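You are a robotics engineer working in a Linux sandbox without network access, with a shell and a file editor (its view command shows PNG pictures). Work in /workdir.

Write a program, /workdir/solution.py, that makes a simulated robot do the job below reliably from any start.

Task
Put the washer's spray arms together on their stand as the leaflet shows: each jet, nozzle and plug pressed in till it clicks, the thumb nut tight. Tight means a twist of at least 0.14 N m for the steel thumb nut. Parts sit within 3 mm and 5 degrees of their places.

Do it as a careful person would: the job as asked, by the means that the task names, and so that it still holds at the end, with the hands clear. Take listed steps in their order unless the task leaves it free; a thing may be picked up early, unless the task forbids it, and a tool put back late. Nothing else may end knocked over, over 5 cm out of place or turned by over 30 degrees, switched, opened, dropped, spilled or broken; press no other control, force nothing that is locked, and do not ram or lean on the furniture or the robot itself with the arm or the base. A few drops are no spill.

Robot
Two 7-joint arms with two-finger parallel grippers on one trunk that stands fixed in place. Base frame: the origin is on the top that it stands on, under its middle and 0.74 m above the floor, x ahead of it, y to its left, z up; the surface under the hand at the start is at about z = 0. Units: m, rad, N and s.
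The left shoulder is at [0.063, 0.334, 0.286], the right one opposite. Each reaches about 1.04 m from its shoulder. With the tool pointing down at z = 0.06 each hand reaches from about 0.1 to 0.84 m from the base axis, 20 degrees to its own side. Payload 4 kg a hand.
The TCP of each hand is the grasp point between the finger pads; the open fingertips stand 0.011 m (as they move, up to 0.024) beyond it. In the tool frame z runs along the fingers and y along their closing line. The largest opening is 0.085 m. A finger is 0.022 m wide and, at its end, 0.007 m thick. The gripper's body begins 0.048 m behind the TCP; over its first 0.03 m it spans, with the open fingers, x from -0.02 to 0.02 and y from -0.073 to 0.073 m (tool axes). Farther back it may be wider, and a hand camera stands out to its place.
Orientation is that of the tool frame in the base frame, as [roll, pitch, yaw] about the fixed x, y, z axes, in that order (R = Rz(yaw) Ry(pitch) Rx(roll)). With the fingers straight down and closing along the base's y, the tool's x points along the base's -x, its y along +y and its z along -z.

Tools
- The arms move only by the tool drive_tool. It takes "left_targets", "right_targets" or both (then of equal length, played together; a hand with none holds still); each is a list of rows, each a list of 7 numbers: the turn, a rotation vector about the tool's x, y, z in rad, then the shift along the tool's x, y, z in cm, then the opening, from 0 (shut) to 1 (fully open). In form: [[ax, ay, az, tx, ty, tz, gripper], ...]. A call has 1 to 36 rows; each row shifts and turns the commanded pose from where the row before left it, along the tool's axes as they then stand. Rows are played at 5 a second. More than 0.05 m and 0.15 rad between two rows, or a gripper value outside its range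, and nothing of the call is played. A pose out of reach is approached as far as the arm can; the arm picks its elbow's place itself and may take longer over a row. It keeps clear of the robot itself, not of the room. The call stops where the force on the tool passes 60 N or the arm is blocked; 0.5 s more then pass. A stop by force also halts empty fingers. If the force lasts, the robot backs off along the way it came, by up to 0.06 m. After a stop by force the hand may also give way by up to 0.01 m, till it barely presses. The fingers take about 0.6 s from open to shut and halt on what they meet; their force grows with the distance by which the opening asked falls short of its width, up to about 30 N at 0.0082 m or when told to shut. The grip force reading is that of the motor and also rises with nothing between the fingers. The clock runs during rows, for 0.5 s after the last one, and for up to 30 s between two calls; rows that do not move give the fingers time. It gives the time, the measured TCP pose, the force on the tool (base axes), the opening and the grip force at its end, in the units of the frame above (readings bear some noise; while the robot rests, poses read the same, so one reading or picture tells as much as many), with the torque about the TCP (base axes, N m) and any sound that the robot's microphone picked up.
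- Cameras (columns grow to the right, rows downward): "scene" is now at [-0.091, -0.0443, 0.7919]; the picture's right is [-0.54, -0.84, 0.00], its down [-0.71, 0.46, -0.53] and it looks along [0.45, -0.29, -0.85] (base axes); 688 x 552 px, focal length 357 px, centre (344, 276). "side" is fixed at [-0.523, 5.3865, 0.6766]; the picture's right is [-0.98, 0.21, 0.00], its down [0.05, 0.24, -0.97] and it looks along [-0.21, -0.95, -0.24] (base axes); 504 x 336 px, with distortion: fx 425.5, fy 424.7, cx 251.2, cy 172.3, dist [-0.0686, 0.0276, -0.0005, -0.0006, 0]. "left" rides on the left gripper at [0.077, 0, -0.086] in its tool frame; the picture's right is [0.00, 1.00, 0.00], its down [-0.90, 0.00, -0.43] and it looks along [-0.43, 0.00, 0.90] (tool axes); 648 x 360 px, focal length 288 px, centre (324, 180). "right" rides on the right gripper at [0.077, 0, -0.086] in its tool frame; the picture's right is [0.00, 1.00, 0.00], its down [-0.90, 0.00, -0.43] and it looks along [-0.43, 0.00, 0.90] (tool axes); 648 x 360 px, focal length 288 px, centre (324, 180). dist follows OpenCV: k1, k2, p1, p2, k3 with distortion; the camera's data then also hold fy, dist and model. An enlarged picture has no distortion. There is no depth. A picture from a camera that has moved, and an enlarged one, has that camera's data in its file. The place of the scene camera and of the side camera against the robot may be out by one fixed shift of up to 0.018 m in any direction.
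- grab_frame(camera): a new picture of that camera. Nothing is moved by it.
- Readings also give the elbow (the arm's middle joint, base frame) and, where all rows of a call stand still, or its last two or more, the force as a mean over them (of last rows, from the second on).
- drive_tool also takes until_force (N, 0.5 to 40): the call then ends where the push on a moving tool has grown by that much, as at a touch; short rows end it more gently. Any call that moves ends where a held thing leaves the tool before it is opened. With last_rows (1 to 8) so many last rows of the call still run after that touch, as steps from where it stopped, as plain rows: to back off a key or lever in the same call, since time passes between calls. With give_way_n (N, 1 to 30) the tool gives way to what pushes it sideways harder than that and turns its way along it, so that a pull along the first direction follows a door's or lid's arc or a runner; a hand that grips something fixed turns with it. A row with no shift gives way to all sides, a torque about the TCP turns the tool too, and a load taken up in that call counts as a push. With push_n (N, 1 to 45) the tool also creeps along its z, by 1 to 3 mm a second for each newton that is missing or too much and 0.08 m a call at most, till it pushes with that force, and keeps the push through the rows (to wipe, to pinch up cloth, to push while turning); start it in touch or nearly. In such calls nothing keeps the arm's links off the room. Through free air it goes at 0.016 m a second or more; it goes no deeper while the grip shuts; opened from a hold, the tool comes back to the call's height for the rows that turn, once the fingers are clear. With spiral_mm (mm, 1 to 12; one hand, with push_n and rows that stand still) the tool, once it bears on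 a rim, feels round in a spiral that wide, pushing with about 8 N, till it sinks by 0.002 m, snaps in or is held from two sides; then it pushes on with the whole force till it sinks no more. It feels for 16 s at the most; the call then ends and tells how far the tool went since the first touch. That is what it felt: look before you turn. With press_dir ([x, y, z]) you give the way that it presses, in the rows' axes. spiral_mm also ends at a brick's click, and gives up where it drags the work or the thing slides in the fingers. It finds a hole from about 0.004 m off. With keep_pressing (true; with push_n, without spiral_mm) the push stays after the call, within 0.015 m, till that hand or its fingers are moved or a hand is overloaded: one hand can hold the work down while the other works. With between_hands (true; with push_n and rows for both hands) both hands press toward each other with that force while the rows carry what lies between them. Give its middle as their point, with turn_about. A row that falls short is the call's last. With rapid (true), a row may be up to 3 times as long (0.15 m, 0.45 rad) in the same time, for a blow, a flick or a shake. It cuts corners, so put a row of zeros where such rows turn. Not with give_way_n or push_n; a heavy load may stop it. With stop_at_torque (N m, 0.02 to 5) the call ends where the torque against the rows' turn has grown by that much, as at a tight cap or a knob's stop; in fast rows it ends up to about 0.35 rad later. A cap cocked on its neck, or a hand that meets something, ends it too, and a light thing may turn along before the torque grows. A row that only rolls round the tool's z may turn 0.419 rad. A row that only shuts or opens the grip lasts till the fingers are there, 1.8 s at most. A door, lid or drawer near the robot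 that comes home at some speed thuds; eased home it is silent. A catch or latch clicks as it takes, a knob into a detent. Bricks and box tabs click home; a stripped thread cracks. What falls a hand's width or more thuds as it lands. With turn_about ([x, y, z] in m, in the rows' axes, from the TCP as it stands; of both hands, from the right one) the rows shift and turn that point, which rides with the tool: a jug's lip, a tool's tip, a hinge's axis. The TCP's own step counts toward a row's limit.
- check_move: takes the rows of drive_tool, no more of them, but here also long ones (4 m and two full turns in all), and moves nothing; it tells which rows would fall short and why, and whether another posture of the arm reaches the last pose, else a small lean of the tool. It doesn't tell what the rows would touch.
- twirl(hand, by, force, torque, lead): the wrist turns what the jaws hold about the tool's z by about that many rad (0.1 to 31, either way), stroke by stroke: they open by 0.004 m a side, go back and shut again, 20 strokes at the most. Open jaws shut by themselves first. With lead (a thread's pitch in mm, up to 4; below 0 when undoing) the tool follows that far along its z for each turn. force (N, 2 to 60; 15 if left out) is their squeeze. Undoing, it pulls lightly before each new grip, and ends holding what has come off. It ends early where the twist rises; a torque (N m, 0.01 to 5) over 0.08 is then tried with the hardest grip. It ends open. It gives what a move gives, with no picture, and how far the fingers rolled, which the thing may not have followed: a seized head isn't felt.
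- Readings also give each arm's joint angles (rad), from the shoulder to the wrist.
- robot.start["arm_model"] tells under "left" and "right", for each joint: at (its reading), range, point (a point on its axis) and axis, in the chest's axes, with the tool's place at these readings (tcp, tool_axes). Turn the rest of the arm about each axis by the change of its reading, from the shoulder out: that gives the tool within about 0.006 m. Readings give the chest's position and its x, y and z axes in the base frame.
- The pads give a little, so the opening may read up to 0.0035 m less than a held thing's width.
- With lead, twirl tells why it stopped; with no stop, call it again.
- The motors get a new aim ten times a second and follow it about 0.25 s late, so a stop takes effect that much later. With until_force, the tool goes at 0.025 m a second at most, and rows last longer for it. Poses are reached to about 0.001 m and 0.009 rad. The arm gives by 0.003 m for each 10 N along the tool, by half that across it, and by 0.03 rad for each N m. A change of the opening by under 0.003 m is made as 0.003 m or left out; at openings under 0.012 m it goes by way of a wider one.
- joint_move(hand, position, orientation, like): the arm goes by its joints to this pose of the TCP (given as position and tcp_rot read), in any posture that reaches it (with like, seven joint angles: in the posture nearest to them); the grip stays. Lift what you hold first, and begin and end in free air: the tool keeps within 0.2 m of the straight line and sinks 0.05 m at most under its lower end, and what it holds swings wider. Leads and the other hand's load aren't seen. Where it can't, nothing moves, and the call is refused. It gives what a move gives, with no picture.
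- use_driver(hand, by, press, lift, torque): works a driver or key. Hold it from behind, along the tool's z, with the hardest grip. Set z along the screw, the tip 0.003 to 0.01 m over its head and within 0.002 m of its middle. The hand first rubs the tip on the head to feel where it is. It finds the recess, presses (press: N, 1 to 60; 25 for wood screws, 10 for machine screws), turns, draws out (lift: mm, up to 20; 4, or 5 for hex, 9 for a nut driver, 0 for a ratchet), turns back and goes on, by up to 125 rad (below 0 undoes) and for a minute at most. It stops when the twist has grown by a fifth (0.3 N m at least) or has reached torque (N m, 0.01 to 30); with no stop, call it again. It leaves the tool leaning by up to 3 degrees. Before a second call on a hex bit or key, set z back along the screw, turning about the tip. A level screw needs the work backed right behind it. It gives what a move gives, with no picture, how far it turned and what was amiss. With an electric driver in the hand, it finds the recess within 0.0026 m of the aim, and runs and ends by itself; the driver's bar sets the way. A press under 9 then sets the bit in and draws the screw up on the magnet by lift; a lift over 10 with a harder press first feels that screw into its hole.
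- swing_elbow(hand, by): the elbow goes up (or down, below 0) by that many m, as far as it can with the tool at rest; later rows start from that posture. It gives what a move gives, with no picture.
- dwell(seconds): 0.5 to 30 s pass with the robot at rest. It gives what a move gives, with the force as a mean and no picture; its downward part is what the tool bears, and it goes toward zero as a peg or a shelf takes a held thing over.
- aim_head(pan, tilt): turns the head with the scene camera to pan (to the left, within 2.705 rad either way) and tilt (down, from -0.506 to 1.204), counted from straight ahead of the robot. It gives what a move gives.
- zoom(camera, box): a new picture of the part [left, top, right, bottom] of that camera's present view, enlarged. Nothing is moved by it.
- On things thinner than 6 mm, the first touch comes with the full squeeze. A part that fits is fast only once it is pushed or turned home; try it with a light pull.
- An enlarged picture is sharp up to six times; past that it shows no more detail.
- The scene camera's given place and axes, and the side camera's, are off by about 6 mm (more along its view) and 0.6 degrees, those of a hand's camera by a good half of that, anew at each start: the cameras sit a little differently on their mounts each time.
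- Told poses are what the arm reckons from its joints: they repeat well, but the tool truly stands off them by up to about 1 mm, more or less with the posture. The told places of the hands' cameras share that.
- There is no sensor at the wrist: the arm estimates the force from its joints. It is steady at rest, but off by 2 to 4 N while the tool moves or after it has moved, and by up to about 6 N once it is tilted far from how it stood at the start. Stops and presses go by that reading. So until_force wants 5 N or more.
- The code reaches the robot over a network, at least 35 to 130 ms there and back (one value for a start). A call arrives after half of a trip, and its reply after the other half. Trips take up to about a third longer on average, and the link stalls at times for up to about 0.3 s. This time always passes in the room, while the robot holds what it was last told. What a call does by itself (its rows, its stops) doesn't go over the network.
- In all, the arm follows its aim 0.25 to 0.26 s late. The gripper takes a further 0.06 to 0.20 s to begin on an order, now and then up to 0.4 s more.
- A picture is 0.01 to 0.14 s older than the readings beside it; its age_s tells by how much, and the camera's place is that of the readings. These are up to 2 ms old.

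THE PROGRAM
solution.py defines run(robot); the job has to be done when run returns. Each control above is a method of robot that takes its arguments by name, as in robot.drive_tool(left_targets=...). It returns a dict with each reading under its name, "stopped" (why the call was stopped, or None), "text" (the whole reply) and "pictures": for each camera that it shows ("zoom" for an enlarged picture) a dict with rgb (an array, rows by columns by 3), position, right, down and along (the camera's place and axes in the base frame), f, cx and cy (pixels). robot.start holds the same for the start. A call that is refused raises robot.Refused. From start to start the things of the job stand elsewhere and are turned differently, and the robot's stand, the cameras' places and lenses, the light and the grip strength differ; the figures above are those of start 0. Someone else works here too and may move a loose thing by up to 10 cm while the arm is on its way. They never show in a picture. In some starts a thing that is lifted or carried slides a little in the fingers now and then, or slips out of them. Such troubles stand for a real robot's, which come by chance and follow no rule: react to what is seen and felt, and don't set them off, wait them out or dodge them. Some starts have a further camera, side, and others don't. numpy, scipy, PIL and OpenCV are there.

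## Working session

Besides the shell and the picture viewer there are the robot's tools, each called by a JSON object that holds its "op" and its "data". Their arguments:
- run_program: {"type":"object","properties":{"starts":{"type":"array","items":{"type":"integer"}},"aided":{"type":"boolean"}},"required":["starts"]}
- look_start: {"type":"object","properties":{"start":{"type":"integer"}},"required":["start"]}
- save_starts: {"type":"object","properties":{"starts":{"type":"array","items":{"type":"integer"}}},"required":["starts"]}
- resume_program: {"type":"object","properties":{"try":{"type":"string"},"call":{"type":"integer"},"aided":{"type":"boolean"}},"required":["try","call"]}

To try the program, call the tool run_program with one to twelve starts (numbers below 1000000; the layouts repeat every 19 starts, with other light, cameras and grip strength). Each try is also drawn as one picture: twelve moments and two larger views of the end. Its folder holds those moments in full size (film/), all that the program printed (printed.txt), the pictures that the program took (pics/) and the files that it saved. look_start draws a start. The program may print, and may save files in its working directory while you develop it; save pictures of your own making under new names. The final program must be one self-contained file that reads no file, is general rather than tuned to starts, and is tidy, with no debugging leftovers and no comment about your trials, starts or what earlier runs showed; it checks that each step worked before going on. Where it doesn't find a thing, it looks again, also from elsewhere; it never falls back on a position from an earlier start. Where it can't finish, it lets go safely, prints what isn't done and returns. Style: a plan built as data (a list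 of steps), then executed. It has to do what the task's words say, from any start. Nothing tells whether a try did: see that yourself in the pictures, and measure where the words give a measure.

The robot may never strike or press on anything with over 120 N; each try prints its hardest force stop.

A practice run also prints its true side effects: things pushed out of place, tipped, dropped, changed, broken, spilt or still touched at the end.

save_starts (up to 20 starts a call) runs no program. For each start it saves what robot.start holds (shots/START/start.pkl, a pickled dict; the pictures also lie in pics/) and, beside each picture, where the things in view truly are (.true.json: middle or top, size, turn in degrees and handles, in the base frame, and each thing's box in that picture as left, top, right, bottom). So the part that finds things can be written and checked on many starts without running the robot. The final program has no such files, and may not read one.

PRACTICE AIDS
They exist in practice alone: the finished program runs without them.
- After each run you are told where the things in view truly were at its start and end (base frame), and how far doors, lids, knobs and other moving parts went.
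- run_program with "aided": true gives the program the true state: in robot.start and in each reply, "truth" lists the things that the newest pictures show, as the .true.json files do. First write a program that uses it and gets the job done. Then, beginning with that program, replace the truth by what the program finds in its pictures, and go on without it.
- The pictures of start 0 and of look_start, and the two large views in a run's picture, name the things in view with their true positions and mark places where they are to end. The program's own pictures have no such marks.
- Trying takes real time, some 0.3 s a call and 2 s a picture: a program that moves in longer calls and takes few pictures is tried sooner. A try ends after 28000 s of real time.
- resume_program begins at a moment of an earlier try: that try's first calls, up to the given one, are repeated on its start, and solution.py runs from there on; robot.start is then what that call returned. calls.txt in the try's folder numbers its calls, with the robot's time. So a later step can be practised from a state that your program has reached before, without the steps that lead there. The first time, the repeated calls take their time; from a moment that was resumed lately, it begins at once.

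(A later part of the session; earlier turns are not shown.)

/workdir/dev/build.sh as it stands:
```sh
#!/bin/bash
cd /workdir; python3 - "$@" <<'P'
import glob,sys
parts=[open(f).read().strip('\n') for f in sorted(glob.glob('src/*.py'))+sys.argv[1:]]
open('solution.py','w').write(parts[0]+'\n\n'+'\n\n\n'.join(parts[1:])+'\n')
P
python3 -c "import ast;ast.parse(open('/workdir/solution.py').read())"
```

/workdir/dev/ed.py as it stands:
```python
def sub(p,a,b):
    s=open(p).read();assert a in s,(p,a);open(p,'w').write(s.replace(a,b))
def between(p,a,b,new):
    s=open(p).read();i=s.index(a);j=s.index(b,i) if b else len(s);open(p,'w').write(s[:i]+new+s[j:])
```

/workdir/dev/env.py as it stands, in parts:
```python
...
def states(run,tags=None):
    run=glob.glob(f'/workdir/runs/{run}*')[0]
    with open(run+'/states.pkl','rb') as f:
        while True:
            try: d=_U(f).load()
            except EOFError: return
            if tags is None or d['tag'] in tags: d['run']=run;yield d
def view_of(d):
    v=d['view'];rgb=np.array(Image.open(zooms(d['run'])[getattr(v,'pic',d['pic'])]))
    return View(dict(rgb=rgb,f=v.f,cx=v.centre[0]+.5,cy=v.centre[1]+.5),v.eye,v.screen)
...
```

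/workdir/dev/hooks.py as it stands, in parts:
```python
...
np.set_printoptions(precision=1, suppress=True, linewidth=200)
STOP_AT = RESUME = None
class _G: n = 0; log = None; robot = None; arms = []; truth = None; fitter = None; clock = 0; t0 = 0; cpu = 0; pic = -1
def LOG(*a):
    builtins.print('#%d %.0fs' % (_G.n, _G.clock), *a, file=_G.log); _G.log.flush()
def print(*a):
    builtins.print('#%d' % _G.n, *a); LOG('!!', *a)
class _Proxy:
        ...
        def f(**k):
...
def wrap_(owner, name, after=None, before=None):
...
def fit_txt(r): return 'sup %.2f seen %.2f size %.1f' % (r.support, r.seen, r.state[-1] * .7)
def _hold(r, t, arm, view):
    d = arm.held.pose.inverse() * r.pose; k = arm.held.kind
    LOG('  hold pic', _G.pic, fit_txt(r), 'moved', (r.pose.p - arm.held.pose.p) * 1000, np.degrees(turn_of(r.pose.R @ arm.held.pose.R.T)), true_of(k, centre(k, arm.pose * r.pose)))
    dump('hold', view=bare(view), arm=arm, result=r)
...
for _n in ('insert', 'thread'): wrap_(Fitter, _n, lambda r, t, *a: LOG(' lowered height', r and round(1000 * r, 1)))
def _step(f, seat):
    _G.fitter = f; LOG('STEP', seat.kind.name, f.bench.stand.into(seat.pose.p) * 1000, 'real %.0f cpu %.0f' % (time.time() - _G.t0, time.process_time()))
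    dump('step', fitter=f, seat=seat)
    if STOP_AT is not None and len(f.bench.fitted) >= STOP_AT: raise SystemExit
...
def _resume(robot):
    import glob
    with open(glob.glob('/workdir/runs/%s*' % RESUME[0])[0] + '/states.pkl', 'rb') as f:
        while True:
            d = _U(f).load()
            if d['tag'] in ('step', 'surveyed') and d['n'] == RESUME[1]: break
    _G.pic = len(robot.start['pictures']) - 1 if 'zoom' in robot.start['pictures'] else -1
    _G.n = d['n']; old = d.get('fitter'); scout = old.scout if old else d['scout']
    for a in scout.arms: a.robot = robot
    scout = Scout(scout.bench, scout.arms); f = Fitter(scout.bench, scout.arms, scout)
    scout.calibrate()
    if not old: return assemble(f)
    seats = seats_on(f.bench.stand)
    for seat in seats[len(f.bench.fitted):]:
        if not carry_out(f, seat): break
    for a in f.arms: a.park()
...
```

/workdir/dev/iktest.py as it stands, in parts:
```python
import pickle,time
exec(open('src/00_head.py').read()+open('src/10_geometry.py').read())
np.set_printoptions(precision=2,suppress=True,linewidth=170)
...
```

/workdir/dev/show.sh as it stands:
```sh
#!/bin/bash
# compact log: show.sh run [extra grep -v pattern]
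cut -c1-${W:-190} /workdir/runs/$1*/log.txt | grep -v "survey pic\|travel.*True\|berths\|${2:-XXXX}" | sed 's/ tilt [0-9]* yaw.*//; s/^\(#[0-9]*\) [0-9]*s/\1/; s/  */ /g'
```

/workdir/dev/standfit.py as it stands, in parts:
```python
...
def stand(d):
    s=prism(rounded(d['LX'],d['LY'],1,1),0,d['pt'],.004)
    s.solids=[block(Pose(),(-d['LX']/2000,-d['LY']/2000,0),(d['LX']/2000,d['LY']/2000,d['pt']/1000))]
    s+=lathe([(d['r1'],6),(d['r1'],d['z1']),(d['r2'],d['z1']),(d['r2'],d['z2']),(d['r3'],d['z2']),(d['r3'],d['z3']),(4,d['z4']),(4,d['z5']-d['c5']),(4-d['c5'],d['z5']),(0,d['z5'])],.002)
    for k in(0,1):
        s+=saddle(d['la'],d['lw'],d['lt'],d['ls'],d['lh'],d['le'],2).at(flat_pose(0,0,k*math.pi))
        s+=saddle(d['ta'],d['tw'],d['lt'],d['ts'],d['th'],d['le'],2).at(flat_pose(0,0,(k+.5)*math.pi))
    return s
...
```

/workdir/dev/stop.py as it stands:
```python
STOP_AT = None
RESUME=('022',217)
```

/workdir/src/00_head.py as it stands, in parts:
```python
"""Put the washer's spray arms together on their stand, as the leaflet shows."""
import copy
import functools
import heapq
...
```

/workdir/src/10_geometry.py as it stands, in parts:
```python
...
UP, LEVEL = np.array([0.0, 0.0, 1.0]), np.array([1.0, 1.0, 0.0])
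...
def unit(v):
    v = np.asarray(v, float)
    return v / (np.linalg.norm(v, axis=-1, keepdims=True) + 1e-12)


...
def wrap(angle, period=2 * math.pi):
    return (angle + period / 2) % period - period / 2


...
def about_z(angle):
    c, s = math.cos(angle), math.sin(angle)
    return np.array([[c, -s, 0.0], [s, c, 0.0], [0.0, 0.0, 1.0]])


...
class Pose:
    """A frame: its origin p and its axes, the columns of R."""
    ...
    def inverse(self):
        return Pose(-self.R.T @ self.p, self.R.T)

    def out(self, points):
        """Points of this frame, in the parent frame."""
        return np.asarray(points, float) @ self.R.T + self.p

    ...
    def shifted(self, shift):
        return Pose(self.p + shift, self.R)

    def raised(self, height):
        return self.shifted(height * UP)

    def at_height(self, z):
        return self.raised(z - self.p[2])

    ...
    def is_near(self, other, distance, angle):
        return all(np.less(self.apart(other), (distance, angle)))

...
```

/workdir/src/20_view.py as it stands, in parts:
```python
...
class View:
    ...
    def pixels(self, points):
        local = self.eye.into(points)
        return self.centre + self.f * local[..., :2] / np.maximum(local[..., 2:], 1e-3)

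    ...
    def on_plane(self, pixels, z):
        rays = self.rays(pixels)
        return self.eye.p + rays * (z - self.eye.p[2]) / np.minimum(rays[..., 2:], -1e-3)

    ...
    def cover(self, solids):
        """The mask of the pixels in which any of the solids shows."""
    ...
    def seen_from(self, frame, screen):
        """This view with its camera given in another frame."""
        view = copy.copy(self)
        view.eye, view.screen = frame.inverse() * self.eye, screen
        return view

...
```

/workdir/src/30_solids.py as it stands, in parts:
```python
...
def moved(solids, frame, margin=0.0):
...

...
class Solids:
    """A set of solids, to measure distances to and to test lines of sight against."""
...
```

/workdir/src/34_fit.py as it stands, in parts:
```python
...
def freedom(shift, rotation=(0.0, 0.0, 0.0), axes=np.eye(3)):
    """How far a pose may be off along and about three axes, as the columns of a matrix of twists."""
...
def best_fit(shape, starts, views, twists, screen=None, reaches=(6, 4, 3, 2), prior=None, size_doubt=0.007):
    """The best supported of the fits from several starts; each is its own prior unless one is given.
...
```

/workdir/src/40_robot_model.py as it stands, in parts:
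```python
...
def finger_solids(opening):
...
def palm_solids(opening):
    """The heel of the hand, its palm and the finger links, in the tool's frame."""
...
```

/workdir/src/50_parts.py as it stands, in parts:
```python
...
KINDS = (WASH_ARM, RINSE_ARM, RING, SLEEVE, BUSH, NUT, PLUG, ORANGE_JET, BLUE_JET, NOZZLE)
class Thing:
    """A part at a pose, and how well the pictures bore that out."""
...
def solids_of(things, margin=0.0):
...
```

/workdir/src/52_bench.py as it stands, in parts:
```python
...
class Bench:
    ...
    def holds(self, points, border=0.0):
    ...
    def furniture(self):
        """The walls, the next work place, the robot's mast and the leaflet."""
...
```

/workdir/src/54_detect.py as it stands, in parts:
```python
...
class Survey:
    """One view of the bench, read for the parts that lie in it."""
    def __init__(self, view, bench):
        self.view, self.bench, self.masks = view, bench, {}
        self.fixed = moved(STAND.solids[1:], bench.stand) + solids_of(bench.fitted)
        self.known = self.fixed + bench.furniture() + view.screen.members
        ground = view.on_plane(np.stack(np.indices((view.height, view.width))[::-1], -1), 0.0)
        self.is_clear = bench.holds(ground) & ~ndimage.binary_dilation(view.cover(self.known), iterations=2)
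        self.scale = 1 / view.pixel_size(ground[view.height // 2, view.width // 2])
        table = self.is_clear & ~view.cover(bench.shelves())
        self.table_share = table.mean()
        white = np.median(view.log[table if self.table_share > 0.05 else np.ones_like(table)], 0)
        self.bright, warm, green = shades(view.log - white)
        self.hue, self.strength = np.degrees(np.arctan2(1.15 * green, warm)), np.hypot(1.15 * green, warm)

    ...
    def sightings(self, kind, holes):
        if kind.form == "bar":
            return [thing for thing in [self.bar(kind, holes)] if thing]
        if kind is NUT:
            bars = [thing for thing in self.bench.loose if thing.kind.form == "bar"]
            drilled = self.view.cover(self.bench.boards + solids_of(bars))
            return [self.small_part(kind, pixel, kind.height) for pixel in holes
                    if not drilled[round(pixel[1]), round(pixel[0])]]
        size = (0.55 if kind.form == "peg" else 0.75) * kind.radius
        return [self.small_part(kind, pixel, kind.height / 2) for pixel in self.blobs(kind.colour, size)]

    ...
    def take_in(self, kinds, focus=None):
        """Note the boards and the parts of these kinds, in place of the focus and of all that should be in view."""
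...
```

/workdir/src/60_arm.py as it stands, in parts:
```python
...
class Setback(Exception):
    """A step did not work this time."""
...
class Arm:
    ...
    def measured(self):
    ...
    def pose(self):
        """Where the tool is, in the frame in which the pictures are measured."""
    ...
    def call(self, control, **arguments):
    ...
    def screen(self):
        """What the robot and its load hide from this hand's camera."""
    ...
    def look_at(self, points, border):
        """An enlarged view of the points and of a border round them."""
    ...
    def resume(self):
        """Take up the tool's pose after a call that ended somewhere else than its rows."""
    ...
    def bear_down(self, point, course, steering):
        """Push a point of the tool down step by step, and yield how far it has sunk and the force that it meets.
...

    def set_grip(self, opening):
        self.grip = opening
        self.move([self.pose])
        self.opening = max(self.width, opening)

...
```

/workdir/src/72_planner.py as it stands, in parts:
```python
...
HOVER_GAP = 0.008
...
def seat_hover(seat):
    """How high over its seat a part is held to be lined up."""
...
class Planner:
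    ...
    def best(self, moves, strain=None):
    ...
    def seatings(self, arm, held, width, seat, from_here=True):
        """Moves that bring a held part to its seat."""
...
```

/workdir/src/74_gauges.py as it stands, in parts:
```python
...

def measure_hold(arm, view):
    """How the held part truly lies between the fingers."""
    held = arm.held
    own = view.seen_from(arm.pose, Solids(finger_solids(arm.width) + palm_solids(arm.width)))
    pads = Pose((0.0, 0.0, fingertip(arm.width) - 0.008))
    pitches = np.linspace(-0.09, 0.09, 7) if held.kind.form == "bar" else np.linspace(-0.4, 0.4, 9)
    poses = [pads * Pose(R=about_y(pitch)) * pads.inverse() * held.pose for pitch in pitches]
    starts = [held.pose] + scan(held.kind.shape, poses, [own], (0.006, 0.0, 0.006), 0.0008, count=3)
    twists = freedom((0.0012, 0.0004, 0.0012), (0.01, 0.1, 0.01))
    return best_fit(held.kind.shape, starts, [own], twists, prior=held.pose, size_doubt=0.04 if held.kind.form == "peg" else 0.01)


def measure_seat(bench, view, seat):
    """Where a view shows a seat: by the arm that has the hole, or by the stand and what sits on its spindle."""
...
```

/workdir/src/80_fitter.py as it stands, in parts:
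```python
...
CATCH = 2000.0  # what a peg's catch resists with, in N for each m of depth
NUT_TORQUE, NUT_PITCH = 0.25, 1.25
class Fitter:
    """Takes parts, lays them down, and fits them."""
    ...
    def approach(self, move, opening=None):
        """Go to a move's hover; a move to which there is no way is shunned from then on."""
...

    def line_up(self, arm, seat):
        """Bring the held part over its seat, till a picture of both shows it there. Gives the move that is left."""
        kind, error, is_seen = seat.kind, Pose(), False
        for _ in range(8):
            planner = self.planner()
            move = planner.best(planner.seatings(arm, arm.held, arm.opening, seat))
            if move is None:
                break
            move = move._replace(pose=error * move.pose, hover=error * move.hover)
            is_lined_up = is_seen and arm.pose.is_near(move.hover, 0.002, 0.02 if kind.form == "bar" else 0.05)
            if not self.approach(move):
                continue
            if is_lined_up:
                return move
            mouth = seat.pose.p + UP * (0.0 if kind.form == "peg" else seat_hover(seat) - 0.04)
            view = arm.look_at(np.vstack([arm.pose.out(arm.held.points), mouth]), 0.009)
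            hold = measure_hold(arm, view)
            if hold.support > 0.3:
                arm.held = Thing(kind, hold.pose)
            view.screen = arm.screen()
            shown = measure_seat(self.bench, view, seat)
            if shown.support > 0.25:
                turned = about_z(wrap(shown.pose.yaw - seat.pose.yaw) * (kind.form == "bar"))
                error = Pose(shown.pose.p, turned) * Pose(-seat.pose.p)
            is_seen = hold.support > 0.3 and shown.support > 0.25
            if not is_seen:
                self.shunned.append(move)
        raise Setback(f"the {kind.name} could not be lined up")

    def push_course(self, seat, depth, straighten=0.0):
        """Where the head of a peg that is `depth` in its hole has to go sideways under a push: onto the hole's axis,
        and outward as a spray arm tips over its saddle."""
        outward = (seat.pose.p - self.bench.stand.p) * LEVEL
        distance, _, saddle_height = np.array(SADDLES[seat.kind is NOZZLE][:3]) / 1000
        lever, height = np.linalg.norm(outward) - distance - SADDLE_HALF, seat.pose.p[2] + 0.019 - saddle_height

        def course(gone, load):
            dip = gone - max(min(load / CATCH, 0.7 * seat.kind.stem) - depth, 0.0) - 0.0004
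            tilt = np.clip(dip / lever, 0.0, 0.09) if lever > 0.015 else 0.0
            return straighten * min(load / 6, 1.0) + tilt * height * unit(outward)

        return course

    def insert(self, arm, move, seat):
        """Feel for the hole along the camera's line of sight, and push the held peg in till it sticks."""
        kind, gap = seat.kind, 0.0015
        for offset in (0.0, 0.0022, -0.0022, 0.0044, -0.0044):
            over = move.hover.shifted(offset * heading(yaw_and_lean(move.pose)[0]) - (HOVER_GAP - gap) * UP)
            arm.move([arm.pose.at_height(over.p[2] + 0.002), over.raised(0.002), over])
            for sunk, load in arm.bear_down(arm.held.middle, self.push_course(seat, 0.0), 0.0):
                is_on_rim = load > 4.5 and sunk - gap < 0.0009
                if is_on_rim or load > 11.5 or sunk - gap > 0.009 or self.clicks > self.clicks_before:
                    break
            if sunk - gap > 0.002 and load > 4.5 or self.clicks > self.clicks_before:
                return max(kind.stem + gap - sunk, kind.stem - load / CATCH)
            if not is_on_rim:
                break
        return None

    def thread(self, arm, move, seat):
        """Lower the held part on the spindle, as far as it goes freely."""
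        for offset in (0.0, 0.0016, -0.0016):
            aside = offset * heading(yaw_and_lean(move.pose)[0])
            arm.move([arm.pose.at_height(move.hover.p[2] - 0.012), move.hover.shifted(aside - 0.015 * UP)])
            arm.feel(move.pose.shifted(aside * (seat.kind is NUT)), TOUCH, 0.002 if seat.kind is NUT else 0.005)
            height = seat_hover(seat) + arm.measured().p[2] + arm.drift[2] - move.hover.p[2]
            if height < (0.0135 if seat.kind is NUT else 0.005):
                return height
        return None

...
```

View /workdir/pics/m.png

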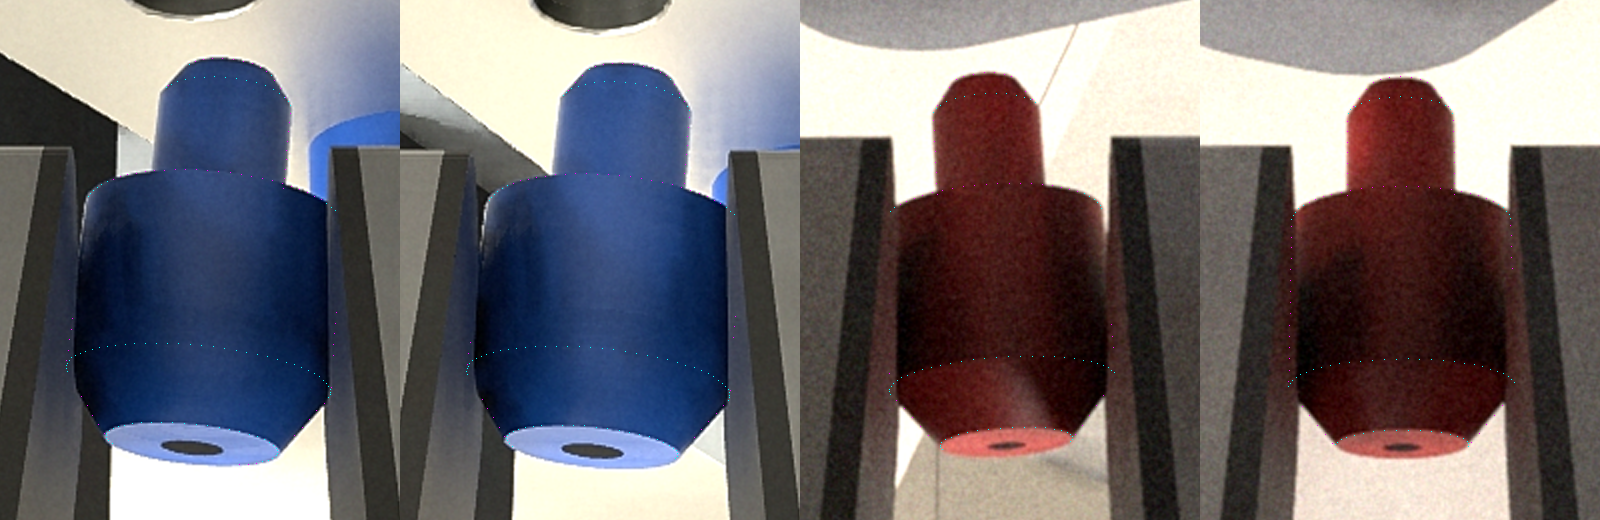

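```bash
cd /workdir && cat > /tmp/e.py <<'P'
exec(open('dev/ed.py').read())
sub('src/74_gauges.py','''    twists = freedom((0.0012, 0.0004, 0.0012), (0.01, 0.1, 0.01))
    return best_fit(held.kind.shape, starts, [own], twists, prior=held.pose, size_doubt=0.04 if held.kind.form == "peg" else 0.01)
''','''    skew, size_doubt = (0.05, 0.04) if held.kind.form == "peg" else (0.01, 0.01)
    twists = freedom((0.0012, 0.0004, 0.0012), (skew, 0.1, skew))
    return best_fit(held.kind.shape, starts, [own], twists, None, (12, 8, 5, 3, 2), held.pose, size_doubt)
''')
sub('src/74_gauges.py','def measure_hold(arm, view):\n    """How the held part truly lies between the fingers."""','def measure_hold(arm, view, screen=()):\n    """How the held part truly lies between the fingers."""')
sub('src/74_gauges.py','''    own = view.seen_from(arm.pose, Solids(finger_solids(arm.width) + palm_solids(arm.width)))
''','''    screen = finger_solids(arm.width) + palm_solids(arm.width) + moved(screen, arm.pose.inverse())
    own = view.seen_from(arm.pose, Solids(screen))
''')
sub('src/00_head.py','import copy\n','import contextlib\nimport copy\n')
sub('src/60_arm.py','''    def set_grip(self, opening):''','''    @contextlib.contextmanager
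    def under_load(self):
        """While the arm yields to a load, take the tool to be where it is measured, not where it is told to be."""
        aim, drift = self.aim, self.drift
        self.aim = Pose(self.measured().p, aim.R)
        try:
            yield
        finally:
            self.aim, self.drift = aim, drift

    def set_grip(self, opening):''')
between('src/80_fitter.py','    def line_up(','    def push_course(','''    def sight(self, arm, seat, screen=()):
        """Take a picture of the held part and its seat, and note how the part lies in the fingers.
        Gives the view and the seat's pose in it, which is None unless both showed well."""
        mouth = seat.pose.p + UP * (0.0 if seat.kind.form == "peg" else seat_hover(seat) - 0.04)
        view = arm.look_at(np.vstack([arm.pose.out(arm.held.points), mouth]), 0.009)
        hold = measure_hold(arm, view, screen)
        if hold.support > 0.3:
            arm.held = Thing(seat.kind, hold.pose)
        view.screen = arm.screen()
        shown = measure_seat(self.bench, view, seat)
        return view, shown.pose if hold.support > 0.3 and shown.support > 0.25 else None

    def line_up(self, arm, seat):
        """Bring the held part over its seat, till a picture of both shows it there. Gives the move that is left."""
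        kind, error, shown = seat.kind, Pose(), None
        for _ in range(8):
            planner = self.planner()
            move = planner.best(planner.seatings(arm, arm.held, arm.opening, seat))
            if move is None:
                break
            move = move._replace(pose=error * move.pose, hover=error * move.hover)
            is_lined_up = shown and arm.pose.is_near(move.hover, 0.002, 0.02 if kind.form == "bar" else 0.05)
            if not self.approach(move):
                continue
            if is_lined_up:
                return move
            shown = self.sight(arm, seat)[1]
            if shown:
                turned = about_z(wrap(shown.yaw - seat.pose.yaw) * (kind.form == "bar"))
                error = Pose(shown.p, turned) * Pose(-seat.pose.p)
            else:
                self.shunned.append(move)
        raise Setback(f"the {kind.name} could not be lined up")

''')
between('src/80_fitter.py','    def insert(','    def thread(','''    def sound(self, arm, seat):
        """With the held peg's tip resting on the spray arm, a picture leaves no doubt about its distance.
        Gives the tool's pose that has the tip in the hole's mouth, or None."""
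        with arm.under_load():
            view, shown = self.sight(arm, seat)
            tool = arm.pose
        if shown is None:
            return None
        tip = (tool * arm.held.pose).out((0.0, 0.0, -seat.kind.stem))
        on_arm = view.on_plane(view.pixels(tip), shown.p[2])
        arm.held = Thing(seat.kind, arm.held.pose.shifted(tool.R.T @ (on_arm - tip)))
        return tool.shifted(shown.p - on_arm) if np.linalg.norm(shown.p - on_arm) < 0.008 else None

    def insert(self, arm, move, seat):
        """Set the held peg down on its hole's rim to find the way in, and push it in till it sticks.
        Gives its height over the seat, or None."""
        kind, gap = seat.kind, 0.0015
        mouth = move.hover.shifted(0.0035 * unit(move.hover.R[:, 1] * LEVEL) - HOVER_GAP * UP)
        for attempt in range(4):
            arm.move([arm.pose.at_height(mouth.p[2] + gap + 0.002), mouth.raised(gap + 0.002), mouth.raised(gap)])
            for sunk, load in arm.bear_down(arm.held.middle, self.push_course(seat, 0.0), 0.0):
                is_on_rim = load > 3.5 and sunk - gap < (0.0005 if attempt else 0.004)
                if is_on_rim or load > 11.5 or sunk - gap > 0.009 or self.clicks > self.clicks_before:
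                    break
            if not is_on_rim:
                return max(kind.stem + gap - sunk, kind.stem - load / CATCH) if self.is_stuck(arm, seat) else None
            mouth = self.sound(arm, seat)
            if mouth is None:
                break
        return None

    def is_stuck(self, arm, seat):
        """Tell from a picture whether the held peg stands upright in its hole."""
        with arm.under_load():
            shown = self.sight(arm, seat, solids_of(self.bench.fitted))[1]
            peg = arm.pose * arm.held.pose
        return shown is not None and peg.R[2, 2] > 0.98 and np.linalg.norm((peg.p - shown.p) * LEVEL) < 0.004

''')
sub('src/54_detect.py','''        self.is_clear = bench.holds(ground) & ~ndimage.binary_dilation(view.cover(self.known), iterations=2)
''','''        bars = solids_of(thing for thing in bench.fitted if thing.kind.form == "bar")
        hidden = view.cover(solids_of(thing for thing in bench.fitted if thing.kind.form != "bar")
                            + bench.furniture() + view.screen.members) | view.cover(self.fixed) & ~view.cover(bars)
        self.is_clear = bench.holds(ground) & ~ndimage.binary_dilation(hidden, iterations=2)
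''')
sub('src/54_detect.py','bars = [thing for thing in self.bench.loose if thing.kind.form == "bar"]\n            drilled','bars = [thing for thing in self.bench.loose + self.bench.fitted if thing.kind.form == "bar"]\n            drilled')
sub('dev/hooks.py','def _hold(r, t, arm, view):','def _hold(r, t, arm, view, *x):')
sub('dev/hooks.py','def _step(f, seat):','''wrap_(Fitter, 'sound', lambda r, t, f, a, s: LOG(' sound', r and a.pose.R[:, 1] @ (r.p - a.pose.p) * 1000, r and (r.p - a.pose.p) * 1000))
wrap_(Fitter, 'is_stuck', lambda r, t, f, a, s: LOG(' stuck', r))
def _search(s, kind, count=1, near=None):
    LOG(' search', kind.name, count, near)
    if time.time() - _G.t0 > 4800: raise SystemExit
    if near is None:
        _G.full += 1
        if _G.full > FULL_SEARCHES: raise SystemExit
_G.full = 0; FULL_SEARCHES = 1
wrap_(Scout, 'search', None, _search)
def _step(f, seat):''')
P
python3 /tmp/e.py; cat > /tmp/a.py <<'P'
exec(open('dev/env.py').read())
for d in states('034',('survey',)):
    if 912<d['n']<925:
        v=view_of(d); b=d['bench']; t=time.time(); Survey(v,b).take_in(KINDS)
        print(d['n'],[(x.kind.name,round(x.merit,2),x.middle) for x in b.loose],'%.1f'%(time.time()-t))
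P
python3 /tmp/a.py; grep -n "class Pose" -A42 src/10_geometry.py | head -70
```

```text
914 [('thumb nut', 0.69, array([ 0.605, -0.815,  0.007])), ('brass bush', np.float64(0.82), array([ 0.398, -0.88 ,  0.004])), ('red nozzle', np.float64(0.86), array([ 0.286, -0.44 ,  0.103]))] 1.2
914 [('thumb nut', 0.69, array([ 0.605, -0.815,  0.007])), ('brass bush', np.float64(0.82), array([ 0.398, -0.88 ,  0.004])), ('red nozzle', np.float64(0.87), array([ 0.286, -0.44 ,  0.103]))] 0.9
917 [('thumb nut', 0.69, array([ 0.605, -0.815,  0.007])), ('brass bush', np.float64(0.82), array([ 0.398, -0.88 ,  0.004])), ('red nozzle', np.float64(0.83), array([ 0.286, -0.44 ,  0.103]))] 1.9
917 [('thumb nut', 0.69, array([ 0.605, -0.815,  0.007])), ('brass bush', np.float64(0.82), array([ 0.398, -0.88 ,  0.004])), ('red nozzle', np.float64(0.83), array([ 0.286, -0.44 ,  0.103]))] 1.5
920 [('thumb nut', 0.69, array([ 0.605, -0.815,  0.007])), ('brass bush', np.float64(0.82), array([ 0.398, -0.88 ,  0.004]))] 1.8
920 [('thumb nut', 0.69, array([ 0.605, -0.815,  0.007])), ('brass bush', np.float64(0.82), array([ 0.398, -0.88 ,  0.004])), ('red nozzle', np.float64(0.87), array([ 0.285, -0.44 ,  0.103]))] 2.5
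923 [('brass bush', np.float64(0.73), array([ 0.398, -0.879,  0.004])), ('thumb nut', 0.49, array([ 0.607, -0.815,  0.007]))] 1.2
923 [('thumb nut', 0.49, array([ 0.607, -0.815,  0.007])), ('brass bush', np.float64(0.73), array([ 0.398, -0.879,  0.004]))] 0.9
58:class Pose:
59-    """A frame: its origin p and its axes, the columns of R."""
60-
61-    def __init__(self, p=(0.0, 0.0, 0.0), R=None):
62-        self.p = np.array(p, float)
63-        self.R = np.eye(3) if R is None else R
64-
65-    def __mul__(self, other):
66-        return Pose(self.p + self.R @ other.p, self.R @ other.R)
67-
68-    def inverse(self):
69-        return Pose(-self.R.T @ self.p, self.R.T)
70-
71-    def out(self, points):
72-        """Points of this frame, in the parent frame."""
73-        return np.asarray(points, float) @ self.R.T + self.p
74-
75-    def into(self, points):
76-        """Points of the parent frame, in this frame."""
77-        return (np.asarray(points, float) - self.p) @ self.R
78-
79-    def shifted(self, shift):
80-        return Pose(self.p + shift, self.R)
81-
82-    def raised(self, height):
83-        return self.shifted(height * UP)
84-
85-    def at_height(self, z):
86-        return self.raised(z - self.p[2])
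87-
88-    def apart(self, other):
89-        """The distance and the angle between two poses."""
90-        return np.linalg.norm(other.p - self.p), np.linalg.norm(turn_of(self.R.T @ other.R))
91-
92-    def is_near(self, other, distance, angle):
93-        return all(np.less(self.apart(other), (distance, angle)))
94-
95-    @property
96-    def yaw(self):
97-        return math.atan2(self.R[1, 0], self.R[0, 0])
98-
99-
100-def flat_pose(x, y, yaw=0.0, z=0.0):
```

```bash
cd /workdir && sed -n '1,2p' runs/034*/calls.txt | cut -c1-150; grep -n "^ *8\(5[5-9]\|60\)\b" runs/034*/calls.txt | cut -c1-150; grep "^#85[78]" runs/034*/log.txt | cut -c1-80; echo "STOP_AT = None
RESUME=('034',858)" > dev/stop.py; dev/build.sh dev/hooks.py dev/stop.py
```

```text
1 5.3 s joint_move
2 9.7 s joint_move
855:855 1395.5 s drive_tool
856:856 1396.4 s drive_tool
857:857 1397.2 s drive_tool
858:858 1398.4 s drive_tool
859:859 1412.5 s joint_move
860:860 1413.8 s drive_tool
#857 1397s >> drive_tool {} ['heard: snap']
#857 1397s  bear right 1.2:0 2.3:0 3.4:0 4.4:0 4.5:0 5.0:2(1.1,-0.1) 6.0:3(1.2,-
#857 1397s  felt -3.5
#858 1398s STEP red nozzle [-106.   -0.   96.] real 1148 cpu 121
#858 1398s  berths 94 7.1s
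```

{"op": "resume_program", "data": {"try": "034_start0", "call": 858, "aided": true}}

```text
start 0: the program ran to its end; ended at 1428 s after 5 calls; force stops 0; side effects: none; picture: runs/035_start0/film.png
truly, at the start (base frame, m): bearing ring middle [0.367, 0.009, 0.005], turned -168.0 degrees; wide wash arm middle [0.34, -0.239, 0.012], turned 12.0 degrees; spacer sleeve middle [0.504, -0.488, 0.011], turned 62.0 degrees; narrow rinse arm middle [0.13, -0.498, 0.008], turned 141.0 degrees; brass bush middle [0.397, -0.88, 0.004], turned -20.0 degrees; steel thumb nut middle [0.605, -0.815, 0.008], turned 159.0 degrees; red rinse nozzle middle [0.3, -0.622, 0.007], turned -102.0 degrees; red rinse nozzle middle [0.419, -0.417, 0.013], turned 101.0 degrees; red rinse nozzle middle [0.364, -0.627, 0.007], turned -66.0 degrees; red rinse nozzle middle [0.202, -0.824, 0.007], turned 100.0 degrees; blue wash jet middle [0.469, -0.112, 0.009], turned -151.0 degrees; blue wash jet middle [0.355, -0.381, 0.015], turned -18.0 degrees; blue wash jet middle [0.511, 0.023, 0.009], turned -102.0 degrees; blue wash jet middle [0.517, -0.112, 0.009], turned -55.0 degrees; orange wash jet middle [0.158, -0.127, 0.009], turned -36.0 degrees; orange wash jet middle [0.202, -0.346, 0.009], turned 114.0 degrees
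truly, at the end (base frame, m): wide wash arm middle [0.374, -0.449, 0.046], turned -90.0 degrees; spacer sleeve middle [0.322, -0.497, 0.019], turned -90.0 degrees; narrow rinse arm middle [0.113, -0.495, 0.012], turned 38.0 degrees; steel thumb nut middle [0.605, -0.815, 0.008], turned 159.0 degrees; red rinse nozzle middle [0.338, -0.63, 0.007], turned 168.0 degrees; red rinse nozzle middle [0.464, -0.513, 0.018], turned -40.0 degrees; red rinse nozzle middle [0.347, -0.491, 0.013], turned 35.0 degrees; red rinse nozzle middle [0.3, -0.615, 0.007], turned -39.0 degrees; blue wash jet middle [0.375, -0.359, 0.054], turned 132.0 degrees; blue wash jet middle [0.375, -0.394, 0.054], turned -49.0 degrees; blue wash jet middle [0.501, -0.178, 0.008], turned 178.0 degrees; blue wash jet middle [0.374, -0.504, 0.055], turned -63.0 degrees; orange wash jet middle [0.375, -0.327, 0.054], turned -6.0 degrees; orange wash jet middle [0.241, -0.482, 0.009], turned -49.0 degrees; black end plug middle [0.375, -0.296, 0.054], turned 60.0 degrees; black end plug middle [0.535, -0.482, 0.009], turned 0.0 degrees
#862 there is no way to take the red nozzle
#862 there is no way to take the red nozzle
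#862 there is no way to take the red nozzle
#862 there is no way to take the red nozzle
#862 there is no way to take the red nozzle
#862 there is no way to take the red nozzle
#862 there is no way to take the red nozzle
#862 there is no way to take the red nozzle
#862 there is no way to take the red nozzle
```

```bash
cd /workdir && cat > /tmp/e.py <<'P'
exec(open('dev/ed.py').read())
sub('dev/hooks.py','''    for seat in seats[len(f.bench.fitted):]:
''','''    for seat in [s for i, s in enumerate(seats) if (ONLY is None or i in ONLY) and not any(np.linalg.norm(s.pose.p - t.pose.p) < .001 for t in f.bench.fitted)]:
''')
sub('dev/hooks.py','STOP_AT = RESUME = None','STOP_AT = RESUME = ONLY = None')
P
python3 /tmp/e.py; cat > dev/stop.py <<'P'
STOP_AT = None
RESUME=('022',217)
ONLY=[4,10,11,15,16,17]
def _tighten(self, arm):
    for _ in range(5):
        reply = arm.call("twirl", hand=arm.side, by=31.0, force=20.0, torque=NUT_TORQUE, lead=NUT_PITCH)
        LOG('TWIRL', reply['text'].replace('\n', ' | ')[:1500]); LOG({k: v for k, v in reply.items() if k not in ('text', 'pictures', 'truth') and 'left' not in k})
        arm.resume()
        arm.look_at(self.bench.stand.out((0, 0, .11)), .03)
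        LOG([t for t in _G.truth if 'nut' in t['name']])
        if reply["stopped"]: break
Fitter.tighten = _tighten
P
dev/build.sh dev/hooks.py dev/stop.py
```

```text
(no output)
```

{"op": "resume_program", "data": {"try": "022_start0", "call": 217, "aided": true}}

```text
start 0: the program ran to its end; ended at 985 s after 268 calls; force stops 0; side effects: none; picture: runs/036_start0/film.png
truly, at the start (base frame, m): bearing ring middle [0.367, 0.009, 0.005], turned -168.0 degrees; wide wash arm middle [0.34, -0.239, 0.012], turned 12.0 degrees; spacer sleeve middle [0.504, -0.488, 0.011], turned 62.0 degrees; narrow rinse arm middle [0.13, -0.498, 0.008], turned 141.0 degrees; brass bush middle [0.397, -0.88, 0.004], turned -20.0 degrees; steel thumb nut middle [0.605, -0.815, 0.008], turned 159.0 degrees; red rinse nozzle middle [0.3, -0.622, 0.007], turned -102.0 degrees; red rinse nozzle middle [0.419, -0.417, 0.013], turned 101.0 degrees; red rinse nozzle middle [0.364, -0.627, 0.007], turned -66.0 degrees; red rinse nozzle middle [0.202, -0.824, 0.007], turned 100.0 degrees; blue wash jet middle [0.469, -0.112, 0.009], turned -151.0 degrees; blue wash jet middle [0.355, -0.381, 0.015], turned -18.0 degrees; blue wash jet middle [0.511, 0.023, 0.009], turned -102.0 degrees; blue wash jet middle [0.517, -0.112, 0.009], turned -55.0 degrees; orange wash jet middle [0.158, -0.127, 0.009], turned -36.0 degrees; orange wash jet middle [0.202, -0.346, 0.009], turned 114.0 degrees
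truly, at the end (base frame, m): wide wash arm middle [0.374, -0.449, 0.046], turned -90.0 degrees; spacer sleeve middle [0.374, -0.45, 0.069], turned 62.0 degrees; narrow rinse arm middle [0.374, -0.45, 0.088], turned -90.0 degrees; brass bush middle [0.374, -0.45, 0.1], turned -31.0 degrees; steel thumb nut middle [0.374, -0.45, 0.112], turned 158.0 degrees; red rinse nozzle middle [0.3, -0.622, 0.007], turned -102.0 degrees; red rinse nozzle middle [0.267, -0.45, 0.1], turned 63.0 degrees; red rinse nozzle middle [0.463, -0.644, 0.007], turned 150.0 degrees; blue wash jet middle [0.374, -0.359, 0.055], turned 58.0 degrees; blue wash jet middle [0.374, -0.394, 0.054], turned -49.0 degrees; blue wash jet middle [0.511, 0.023, 0.009], turned -102.0 degrees; blue wash jet middle [0.374, -0.504, 0.054], turned -62.0 degrees; orange wash jet middle [0.158, -0.127, 0.009], turned -36.0 degrees; orange wash jet middle [0.202, -0.346, 0.009], turned 114.0 degrees; black end plug middle [0.575, -0.102, 0.009], turned 74.0 degrees; black end plug middle [0.583, -0.233, 0.009], turned -23.0 degrees
#389 the right arm was stopped: stopped (right hand): the held thing left the tool; the commanded pose is now the measured one
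#390 the brass bush has slipped from the fingers
#404 the right arm was stopped: stopped (right hand): the held thing left the tool; the commanded pose is now the measured one
#405 the brass bush has slipped from the fingers
#418 the right arm was stopped: stopped in row 2 (right hand): the held thing left the tool; the commanded pose is now the measured one
#419 the brass bush has slipped from the fingers
```

```bash
cd /workdir; W=200 dev/show.sh 036 "REFUSED\|TWIRL\|right_pos" | sed 's/>> joint_move.*/JM stop/'; grep "TWIRL" -A1 runs/036*/log.txt | sed 's/left_[^|]*|//g' | cut -c1-1100
```

```text
#224 mount [-5.1 1.7 2.6] sup 0.97
#226 STEP blue jet [ 0. 90. 52.] real 17 cpu 7
#233 feel short 0.9 F [-1.4 0.8 -0.4] w 28.4
#235 gripped blue jet (0.9,) cost 0.48 w 16.7
#240 hold pic 6 sup 0.74 seen 0.87 size -0.2 moved [-0.1 0.1 -0.1] [-0.4 -0.3 0.3] true [ 0. 0. -0.7]
#240 seat pic 6 sup 0.70 seen 0.31 size -0.5 shift [-0.2 0. 1. ] yaw -0.33
#246 bear left 1.3:0 1.4:2 1.4:5
#247 hold pic 7 sup 0.76 seen 0.87 size -0.2 moved [ 0.1 -0. -0. ] [ 0.1 0.2 -0.1] true [-0.1 -0.6 -1.7]
#247 seat pic 7 sup 0.69 seen 0.10 size -0.2 shift [-0.7 -0.1 1. ] yaw -0.42
#247 sound -3.394908911260479 [-3.1 1.4 3.1]
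#257 bear left 1.2:1 2.3:2 2.8:2 4.1:4 4.4:6 6.1:7 6.5:8 6.9:10 7.4:12
#258 hold pic 8 sup 0.66 seen 0.70 size -0.1 moved [-0.5 0.4 -0.3] [-1.1 -5.6 0.8] true [ 0.4 -0.1 -1.4]
#258 seat pic 8 sup 0.69 seen 0.12 size -0.3 shift [-1.1 0.3 1.1] yaw 0.06
#258 stuck True
#258 lowered height 4.1
#265 seat pic 9 sup 0.88 seen 0.26 size -0.5 shift [-0.9 0.3 0.4] yaw 0.01
#265 seated pic 9 sup 0.87 seen 0.89 size -1.5 height 4.1 tilt 4.8 true [-0.2 0.7 4.5]
#276 >> drive_tool {} ['heard: snap']
#276 bear left 0.9:0 1.9:0(-0.6,-1.0) 1.9:1(-0.7,-1.0) 1.9:3(-0.7,-1.0) 2.0:4(-0.6,-1.1) 2.1:8(-0.4,-1.9) 2.2:9(-0.4,-1.8) 2.6:11(-0.7,-1.3) 3.1:13(-0.8,-1.8) 6.8:12(-1.1,-2.2)
#276 felt 0.2
#277 STEP spacer sleeve [ 0. 0. 58.] real 81 cpu 11
#288 feel short 0.8 F [-0.3 0. 1. ] w 38.1
#290 gripped spacer sleeve (-0.5,) cost 0.61 w 25.3
#294 hold pic 11 sup 0.85 seen 0.90 size 0.3 moved [-0. 0.3 0.5] [-0.5 0.1 0.3] true [-1.3 0.6 0.4]
#294 seat pic 11 sup 0.72 seen 0.21 size -0.1 shift [-0.4 -0.8 -0.1] yaw -0.04
#298 feel short 0.6 F [-1.4 -0.4 0. ] w 25.3
#298 lowered height 0.1
#301 seat pic 12 sup 0.75 seen 0.28 size -0.1 shift [ 0. -1. -0.1] yaw 0.04
#301 seated pic 12 sup 0.79 seen 0.86 size 0.1 height -0.5 tilt 0.1 true [-1.2 -0.3 0. ]
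#301 STEP rinse arm [ 0. 0. 80.] real 117 cpu 16
#309 feel short 0.2 F [-1.1 -0.9 -1.1] w 36.3
#311 gripped rinse arm (0.0, -0.4) cost 1.43 w 24.0
#315 hold pic 14 sup 0.84 seen 0.77 size 0.2 moved [-0.1 -0.1 0.4] [-0. -0.5 -0.2] true [-1.7 0.3 0.5]
#315 seat pic 14 sup 0.64 seen 0.18 size -0.0 shift [ 0.2 -0.1 -0. ] yaw 0.02
#319 feel short 0.3 F [-1.5 0.9 0.9] w 24.0
#319 lowered height -0.1
#322 seat pic 15 sup 0.66 seen 0.27 size 0.1 shift [ 0.2 -0.3 -0.1] yaw 0.04
#322 seated pic 15 sup 0.64 seen 0.70 size 0.3 height 0.5 tilt 1.1 true [-1.2 -0.3 0. ]
#322 STEP red nozzle [-106. -0. 96.] real 145 cpu 22
#331 feel short 0.7 F [ 0.2 -1.2 0.4] w 26.0
#333 gripped red nozzle (0.9,) cost 0.01 w 13.6
#338 hold pic 17 sup 0.78 seen 0.84 size -0.0 moved [ 0.9 -0.5 0.6] [ 2.4 -0.6 -1.9] true [-1.2 -0.2 -0.1]
#338 seat pic 17 sup 0.81 seen 0.11 size 1.0 shift [-0.8 -0.8 -0.5] yaw 0.23
#341 hold pic 18 sup 0.76 seen 0.85 size -0.0 moved [-0. -0.1 -0. ] [ 0. -0.1 -0. ] true [-1.7 -0.6 0.2]
#341 seat pic 18 sup 0.79 seen 0.12 size 0.9 shift [-0.6 -0.6 -0.7] yaw 0.22
#347 bear right 0.8:1(0.8,0.8) 1.0:3(0.7,0.8) 1.1:6(0.7,0.9)
#348 hold pic 19 sup 0.76 seen 0.85 size -0.0 moved [-0. 0.2 -0. ] [-0.3 -0.2 0.2] true [-2.1 0.1 0.6]
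#348 seat pic 19 sup 0.79 seen 0.09 size 1.2 shift [-1.1 -0.8 -0.7] yaw -0.22
#348 sound -3.649014796749785 [-1.1 3.8 2.7]
#358 bear right 1.2:0 1.9:1 2.5:2 2.8:2 4.0:5 4.8:6 5.7:8 6.4:11 6.8:12
#359 hold pic 20 sup 0.71 seen 0.65 size -0.2 moved [-0.2 -0. -0.2] [ 0. -0.6 -0. ] true [-0.8 0.5 0.6]
#359 seat pic 20 sup 0.74 seen 0.07 size 0.9 shift [-0.7 -0.8 -0.7] yaw -0.35
#359 stuck True
#359 lowered height 3.7
#366 seat pic 21 sup 0.90 seen 0.08 size 0.4 shift [-0.1 -0.4 -0.3] yaw 0.08
#366 seated pic 21 sup 0.86 seen 0.85 size -0.2 height 4.6 tilt 1.1 true [-2.2 -0.3 4.5]
#377 >> drive_tool {} ['heard: snap']
#377 bear right 1.0:1 1.0:1 2.0:1 3.0:2 3.1:7(-1.0,0.3) 3.1:10(-1.5,-0.1) 6.9:6(-2.4,0.0) 7.0:9(-4.0,0.3) 7.7:13(-4.8,-0.4) 10.3:8(-3.5,-0.1)
#377 felt -3.0
#378 STEP brass bush [ 0. 0. 96.] real 201 cpu 27
#386 feel short 0.6 F [-1.2 0.1 -1.2] w 40.0
#388 gripped brass bush (0.0,) cost 0.14 w 25.5
#389 JM stop
#389 !! the right arm was stopped: stopped (right hand): the held thing left the tool; the commanded pose is now the measured one
#390 !! the brass bush has slipped from the fingers
#390 search brass bush 1 [ 0.4 -0.9 0. ]
#401 feel short 0.4 F [-2.1 -0.5 0.1] w 40.0
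#403 gripped brass bush (0.0,) cost 0.13 w 27.3
#404 JM stop
#404 !! the right arm was stopped: stopped (right hand): the held thing left the tool; the commanded pose is now the measured one
#405 !! the brass bush has slipped from the fingers
#405 search brass bush 1 [ 0.5 -0.7 0.1]
#416 feel short 0.6 F [ 0.5 -1.2 -0.3] w 40.0
#418 >> drive_tool {} ['stopped in row 2 (right hand): the held thing left the tool; the commanded pose is now the measured one']
#418 !! the right arm was stopped: stopped in row 2 (right hand): the held thing left the tool; the commanded pose is now the measured one
#419 !! the brass bush has slipped from the fingers
#419 search brass bush 1 [ 0.5 -0.8 0. ]
#430 feel short 0.8 F [-0.4 0.3 1. ] w 40.0
#432 gripped brass bush (0.0,) cost 0.14 w 27.3
#435 hold pic 32 sup 0.68 seen 0.94 size 0.1 moved [0.3 0.2 0.5] [-0.1 -0.3 -0. ] true [-1.2 0.7 0.8]
#435 seat pic 32 sup 0.63 seen 0.09 size -0.3 shift [-0.5 -0.6 0.1] yaw 0.09
#439 feel short 0.5 F [-0.6 -0.6 1.3] w 27.3
#439 lowered height -0.3
#442 seat pic 33 sup 0.53 seen 0.17 size 0.1 shift [-0.1 -0.5 -0.1] yaw 0.15
#442 seated pic 33 sup 0.77 seen 0.97 size -0.1 height -0.3 tilt 0.7 true [-1.2 -0.3 0. ]
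#442 STEP thumb nut [ 0. 0. 104.] real 303 cpu 63
#450 feel short 1.0 F [-1.4 0.3 1.6] w 41.1
#452 gripped thumb nut None cost 0.26 w 29.7
#456 feel short 0.2 F [-1.1 -0.3 -0.5] w 29.7
#458 laid down [ 170. -320. 7.5]
#465 feel short 0.5 F [-1.8 1.2 -1.9] w 40.0
#467 gripped thumb nut (0.0,) cost 0.03 w 29.7
#470 hold pic 36 sup 0.56 seen 1.00 size 0.8 moved [-0.7 -0. 1. ] [ 0. -2.2 0. ] true [-0.7 -0. 0.2]
#470 seat pic 36 sup 0.76 seen 0.11 size -0.0 shift [-0.6 -0.6 -0.1] yaw 0.17
#474 >> drive_tool {'until_force': 8.0} ["stopped in row 9 (right hand): the force on the tool changed by as much as was asked; the commanded pose now lies on the row's line, as far along as the 
#474 feel short 8.4 F [-1.5 0.4 0.7] w 29.7
#474 lowered height 8.4
#475 >> twirl {'hand': 'right', 'by': 31.0, 'force': 20.0, 'torque': 0.25, 'lead': 1.25} ['fingers rolled: 14.137', 'strokes: 6']
#476 [{'name': 'steel thumb nut', 'centre': [0.374, -0.45, 0.117], 'size': [0.03, 0.03, 0.015], 'yaw': 61.0, 'tilt': 0, 'foot_top_z': [0.109, 0.124]}]
#477 >> twirl {'hand': 'right', 'by': 31.0, 'force': 20.0, 'torque': 0.25, 'lead': 1.25} ['fingers rolled: 12.566', 'strokes: 5']
#478 [{'name': 'steel thumb nut', 'centre': [0.374, -0.45, 0.114], 'size': [0.03, 0.03, 0.015], 'yaw': 60.0, 'tilt': 0, 'foot_top_z': [0.107, 0.122]}]
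#479 >> twirl {'hand': 'right', 'by': 31.0, 'force': 20.0, 'torque': 0.25, 'lead': 1.25} ['fingers rolled: 10.542', 'strokes: 6', 'stopped: the twist at the wrist rose to the torque asked for']
#480 [{'name': 'steel thumb nut', 'centre': [0.374, -0.45, 0.112], 'size': [0.03, 0.03, 0.015], 'yaw': 158.0, 'tilt': 0, 'foot_top_z': [0.105, 0.12]}]
#483 seat pic 40 sup 0.68 seen 0.17 size -0.4 shift [-0.4 -0.9 0.2] yaw -0.18
#483 seated pic 40 sup 0.57 seen 1.00 size -1.4 height 1.9 tilt 1.2 true [-1.2 -0.3 0.5]
#484 END real 509 cpu 74
#475 853s TWIRL clock: 852.8 |          right_position: [0.3745, -0.4497, 0.1408] | right_tcp_rot: [-3.119, -0.012, 1.836] | right_force: [-0.2, 0.2, -1.6] | right_mean force: [-0.23, 0.31, -1.44] | right_torque: [-0.04, -0.18, 0.07] | right_gripper_width: 0.0444 | right_finger_force: 0.0 | right_joint angles: [0.592, 0.834, 1.574, 2.115, -0.885, 1.227, -3.053] | right_elbow: [0.3289, -0.1641, 0.564] | chest position: [-0.0, -0.0001, 0.2859] | chest axes: [[1.0, 0.0, 0.0], [0.0, 1.0, 0.0], [0.0, 0.0, 1.0]] | head pan, tilt: [-0.571, 1.007] | fingers rolled: 14.137 | strokes: 6
#475 853s {'stopped': None, 'clock': 852.8, 'right_position': [0.3745, -0.4497, 0.1408], 'right_tcp_rot': [-3.119, -0.012, 1.836], 'right_force': [-0.2, 0.2, -1.6], 'right_mean force': [-0.23, 0.31, -1.44], 'right_torque': [-0.04, -0.18, 0.07], 'right_gripper_width': 0.0444, 'right_finger_force': 0.0, 'right_joint angles': [0.592, 0.834, 1.574, 2.115, -0.885, 1.227, -3.053], 'right_elbow': [0.3289, -0.1641, 0.564], 'chest position': [-0.0, -0.0001, 0.2859], 'chest axes': [[1.0, 0.0, 0.0], [0.0, 1.0, 0.0], [0.0, 0.0, 1.0]], 'head pan, tilt': [-0.571, 1.007], 'fingers rolled': 14.137, 'strokes': 6}
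--
#477 913s TWIRL clock: 912.8 |          right_position: [0.3747, -0.45, 0.1395] | right_tcp_rot: [-3.113, -0.016, 1.829] | right_force: [-1.4, -0.3, -0.6] | right_mean force: [-1.59, -0.27, -0.68] | right_torque: [-0.17, -0.46, 0.06] | right_gripper_width: 0.0444 | right_finger_force: 0.1 | right_joint angles: [0.586, 0.836, 1.566, 2.11, -0.883, 1.227, -3.065] | right_elbow: [0.3299, -0.1649, 0.563] | chest position: [-0.0, -0.0001, 0.2859] | chest axes: [[1.0, 0.0, 0.0], [0.0, 1.0, 0.0], [0.0, 0.0, 1.0]] | head pan, tilt: [-0.571, 1.007] | fingers rolled: 12.566 | strokes: 5
#477 913s {'stopped': None, 'clock': 912.8, 'right_position': [0.3747, -0.45, 0.1395], 'right_tcp_rot': [-3.113, -0.016, 1.829], 'right_force': [-1.4, -0.3, -0.6], 'right_mean force': [-1.59, -0.27, -0.68], 'right_torque': [-0.17, -0.46, 0.06], 'right_gripper_width': 0.0444, 'right_finger_force': 0.1, 'right_joint angles': [0.586, 0.836, 1.566, 2.11, -0.883, 1.227, -3.065], 'right_elbow': [0.3299, -0.1649, 0.563], 'chest position': [-0.0, -0.0001, 0.2859], 'chest axes': [[1.0, 0.0, 0.0], [0.0, 1.0, 0.0], [0.0, 0.0, 1.0]], 'head pan, tilt': [-0.571, 1.007], 'fingers rolled': 12.566, 'strokes': 5}
--
#479 978s TWIRL clock: 977.8 |          right_position: [0.375, -0.4503, 0.1386] | right_tcp_rot: [3.101, -0.004, -1.757] | right_force: [-1.6, -0.6, -0.4] | right_mean force: [-1.48, -0.53, -0.49] | right_torque: [0.02, -0.51, 0.05] | right_gripper_width: 0.0444 | right_finger_force: 0.0 | right_joint angles: [0.229, 0.405, 0.771, 2.094, -0.361, 0.82, -0.993] | right_elbow: [0.2271, -0.299, 0.6709] | chest position: [-0.0, -0.0001, 0.2859] | chest axes: [[1.0, 0.0, 0.0], [0.0, 1.0, 0.0], [0.0, 0.0, 1.0]] | head pan, tilt: [-0.571, 1.007] | fingers rolled: 10.542 | strokes: 6 | stopped: the twist at the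 wrist rose to the torque asked for
#479 978s {'stopped': 'the twist at the wrist rose to the torque asked for', 'clock': 977.8, 'right_position': [0.375, -0.4503, 0.1386], 'right_tcp_rot': [3.101, -0.004, -1.757], 'right_force': [-1.6, -0.6, -0.4], 'right_mean force': [-1.48, -0.53, -0.49], 'right_torque': [0.02, -0.51, 0.05], 'right_gripper_width': 0.0444, 'right_finger_force': 0.0, 'right_joint angles': [0.229, 0.405, 0.771, 2.094, -0.361, 0.82, -0.993], 'right_elbow': [0.2271, -0.299, 0.6709], 'chest position': [-0.0, -0.0001, 0.2859], 'chest axes': [[1.0, 0.0, 0.0], [0.0, 1.0, 0.0], [0.0, 0.0, 1.0]], 'head pan, tilt': [-0.571, 1.007], 'fingers rolled': 10.542, 'strokes': 6}
```

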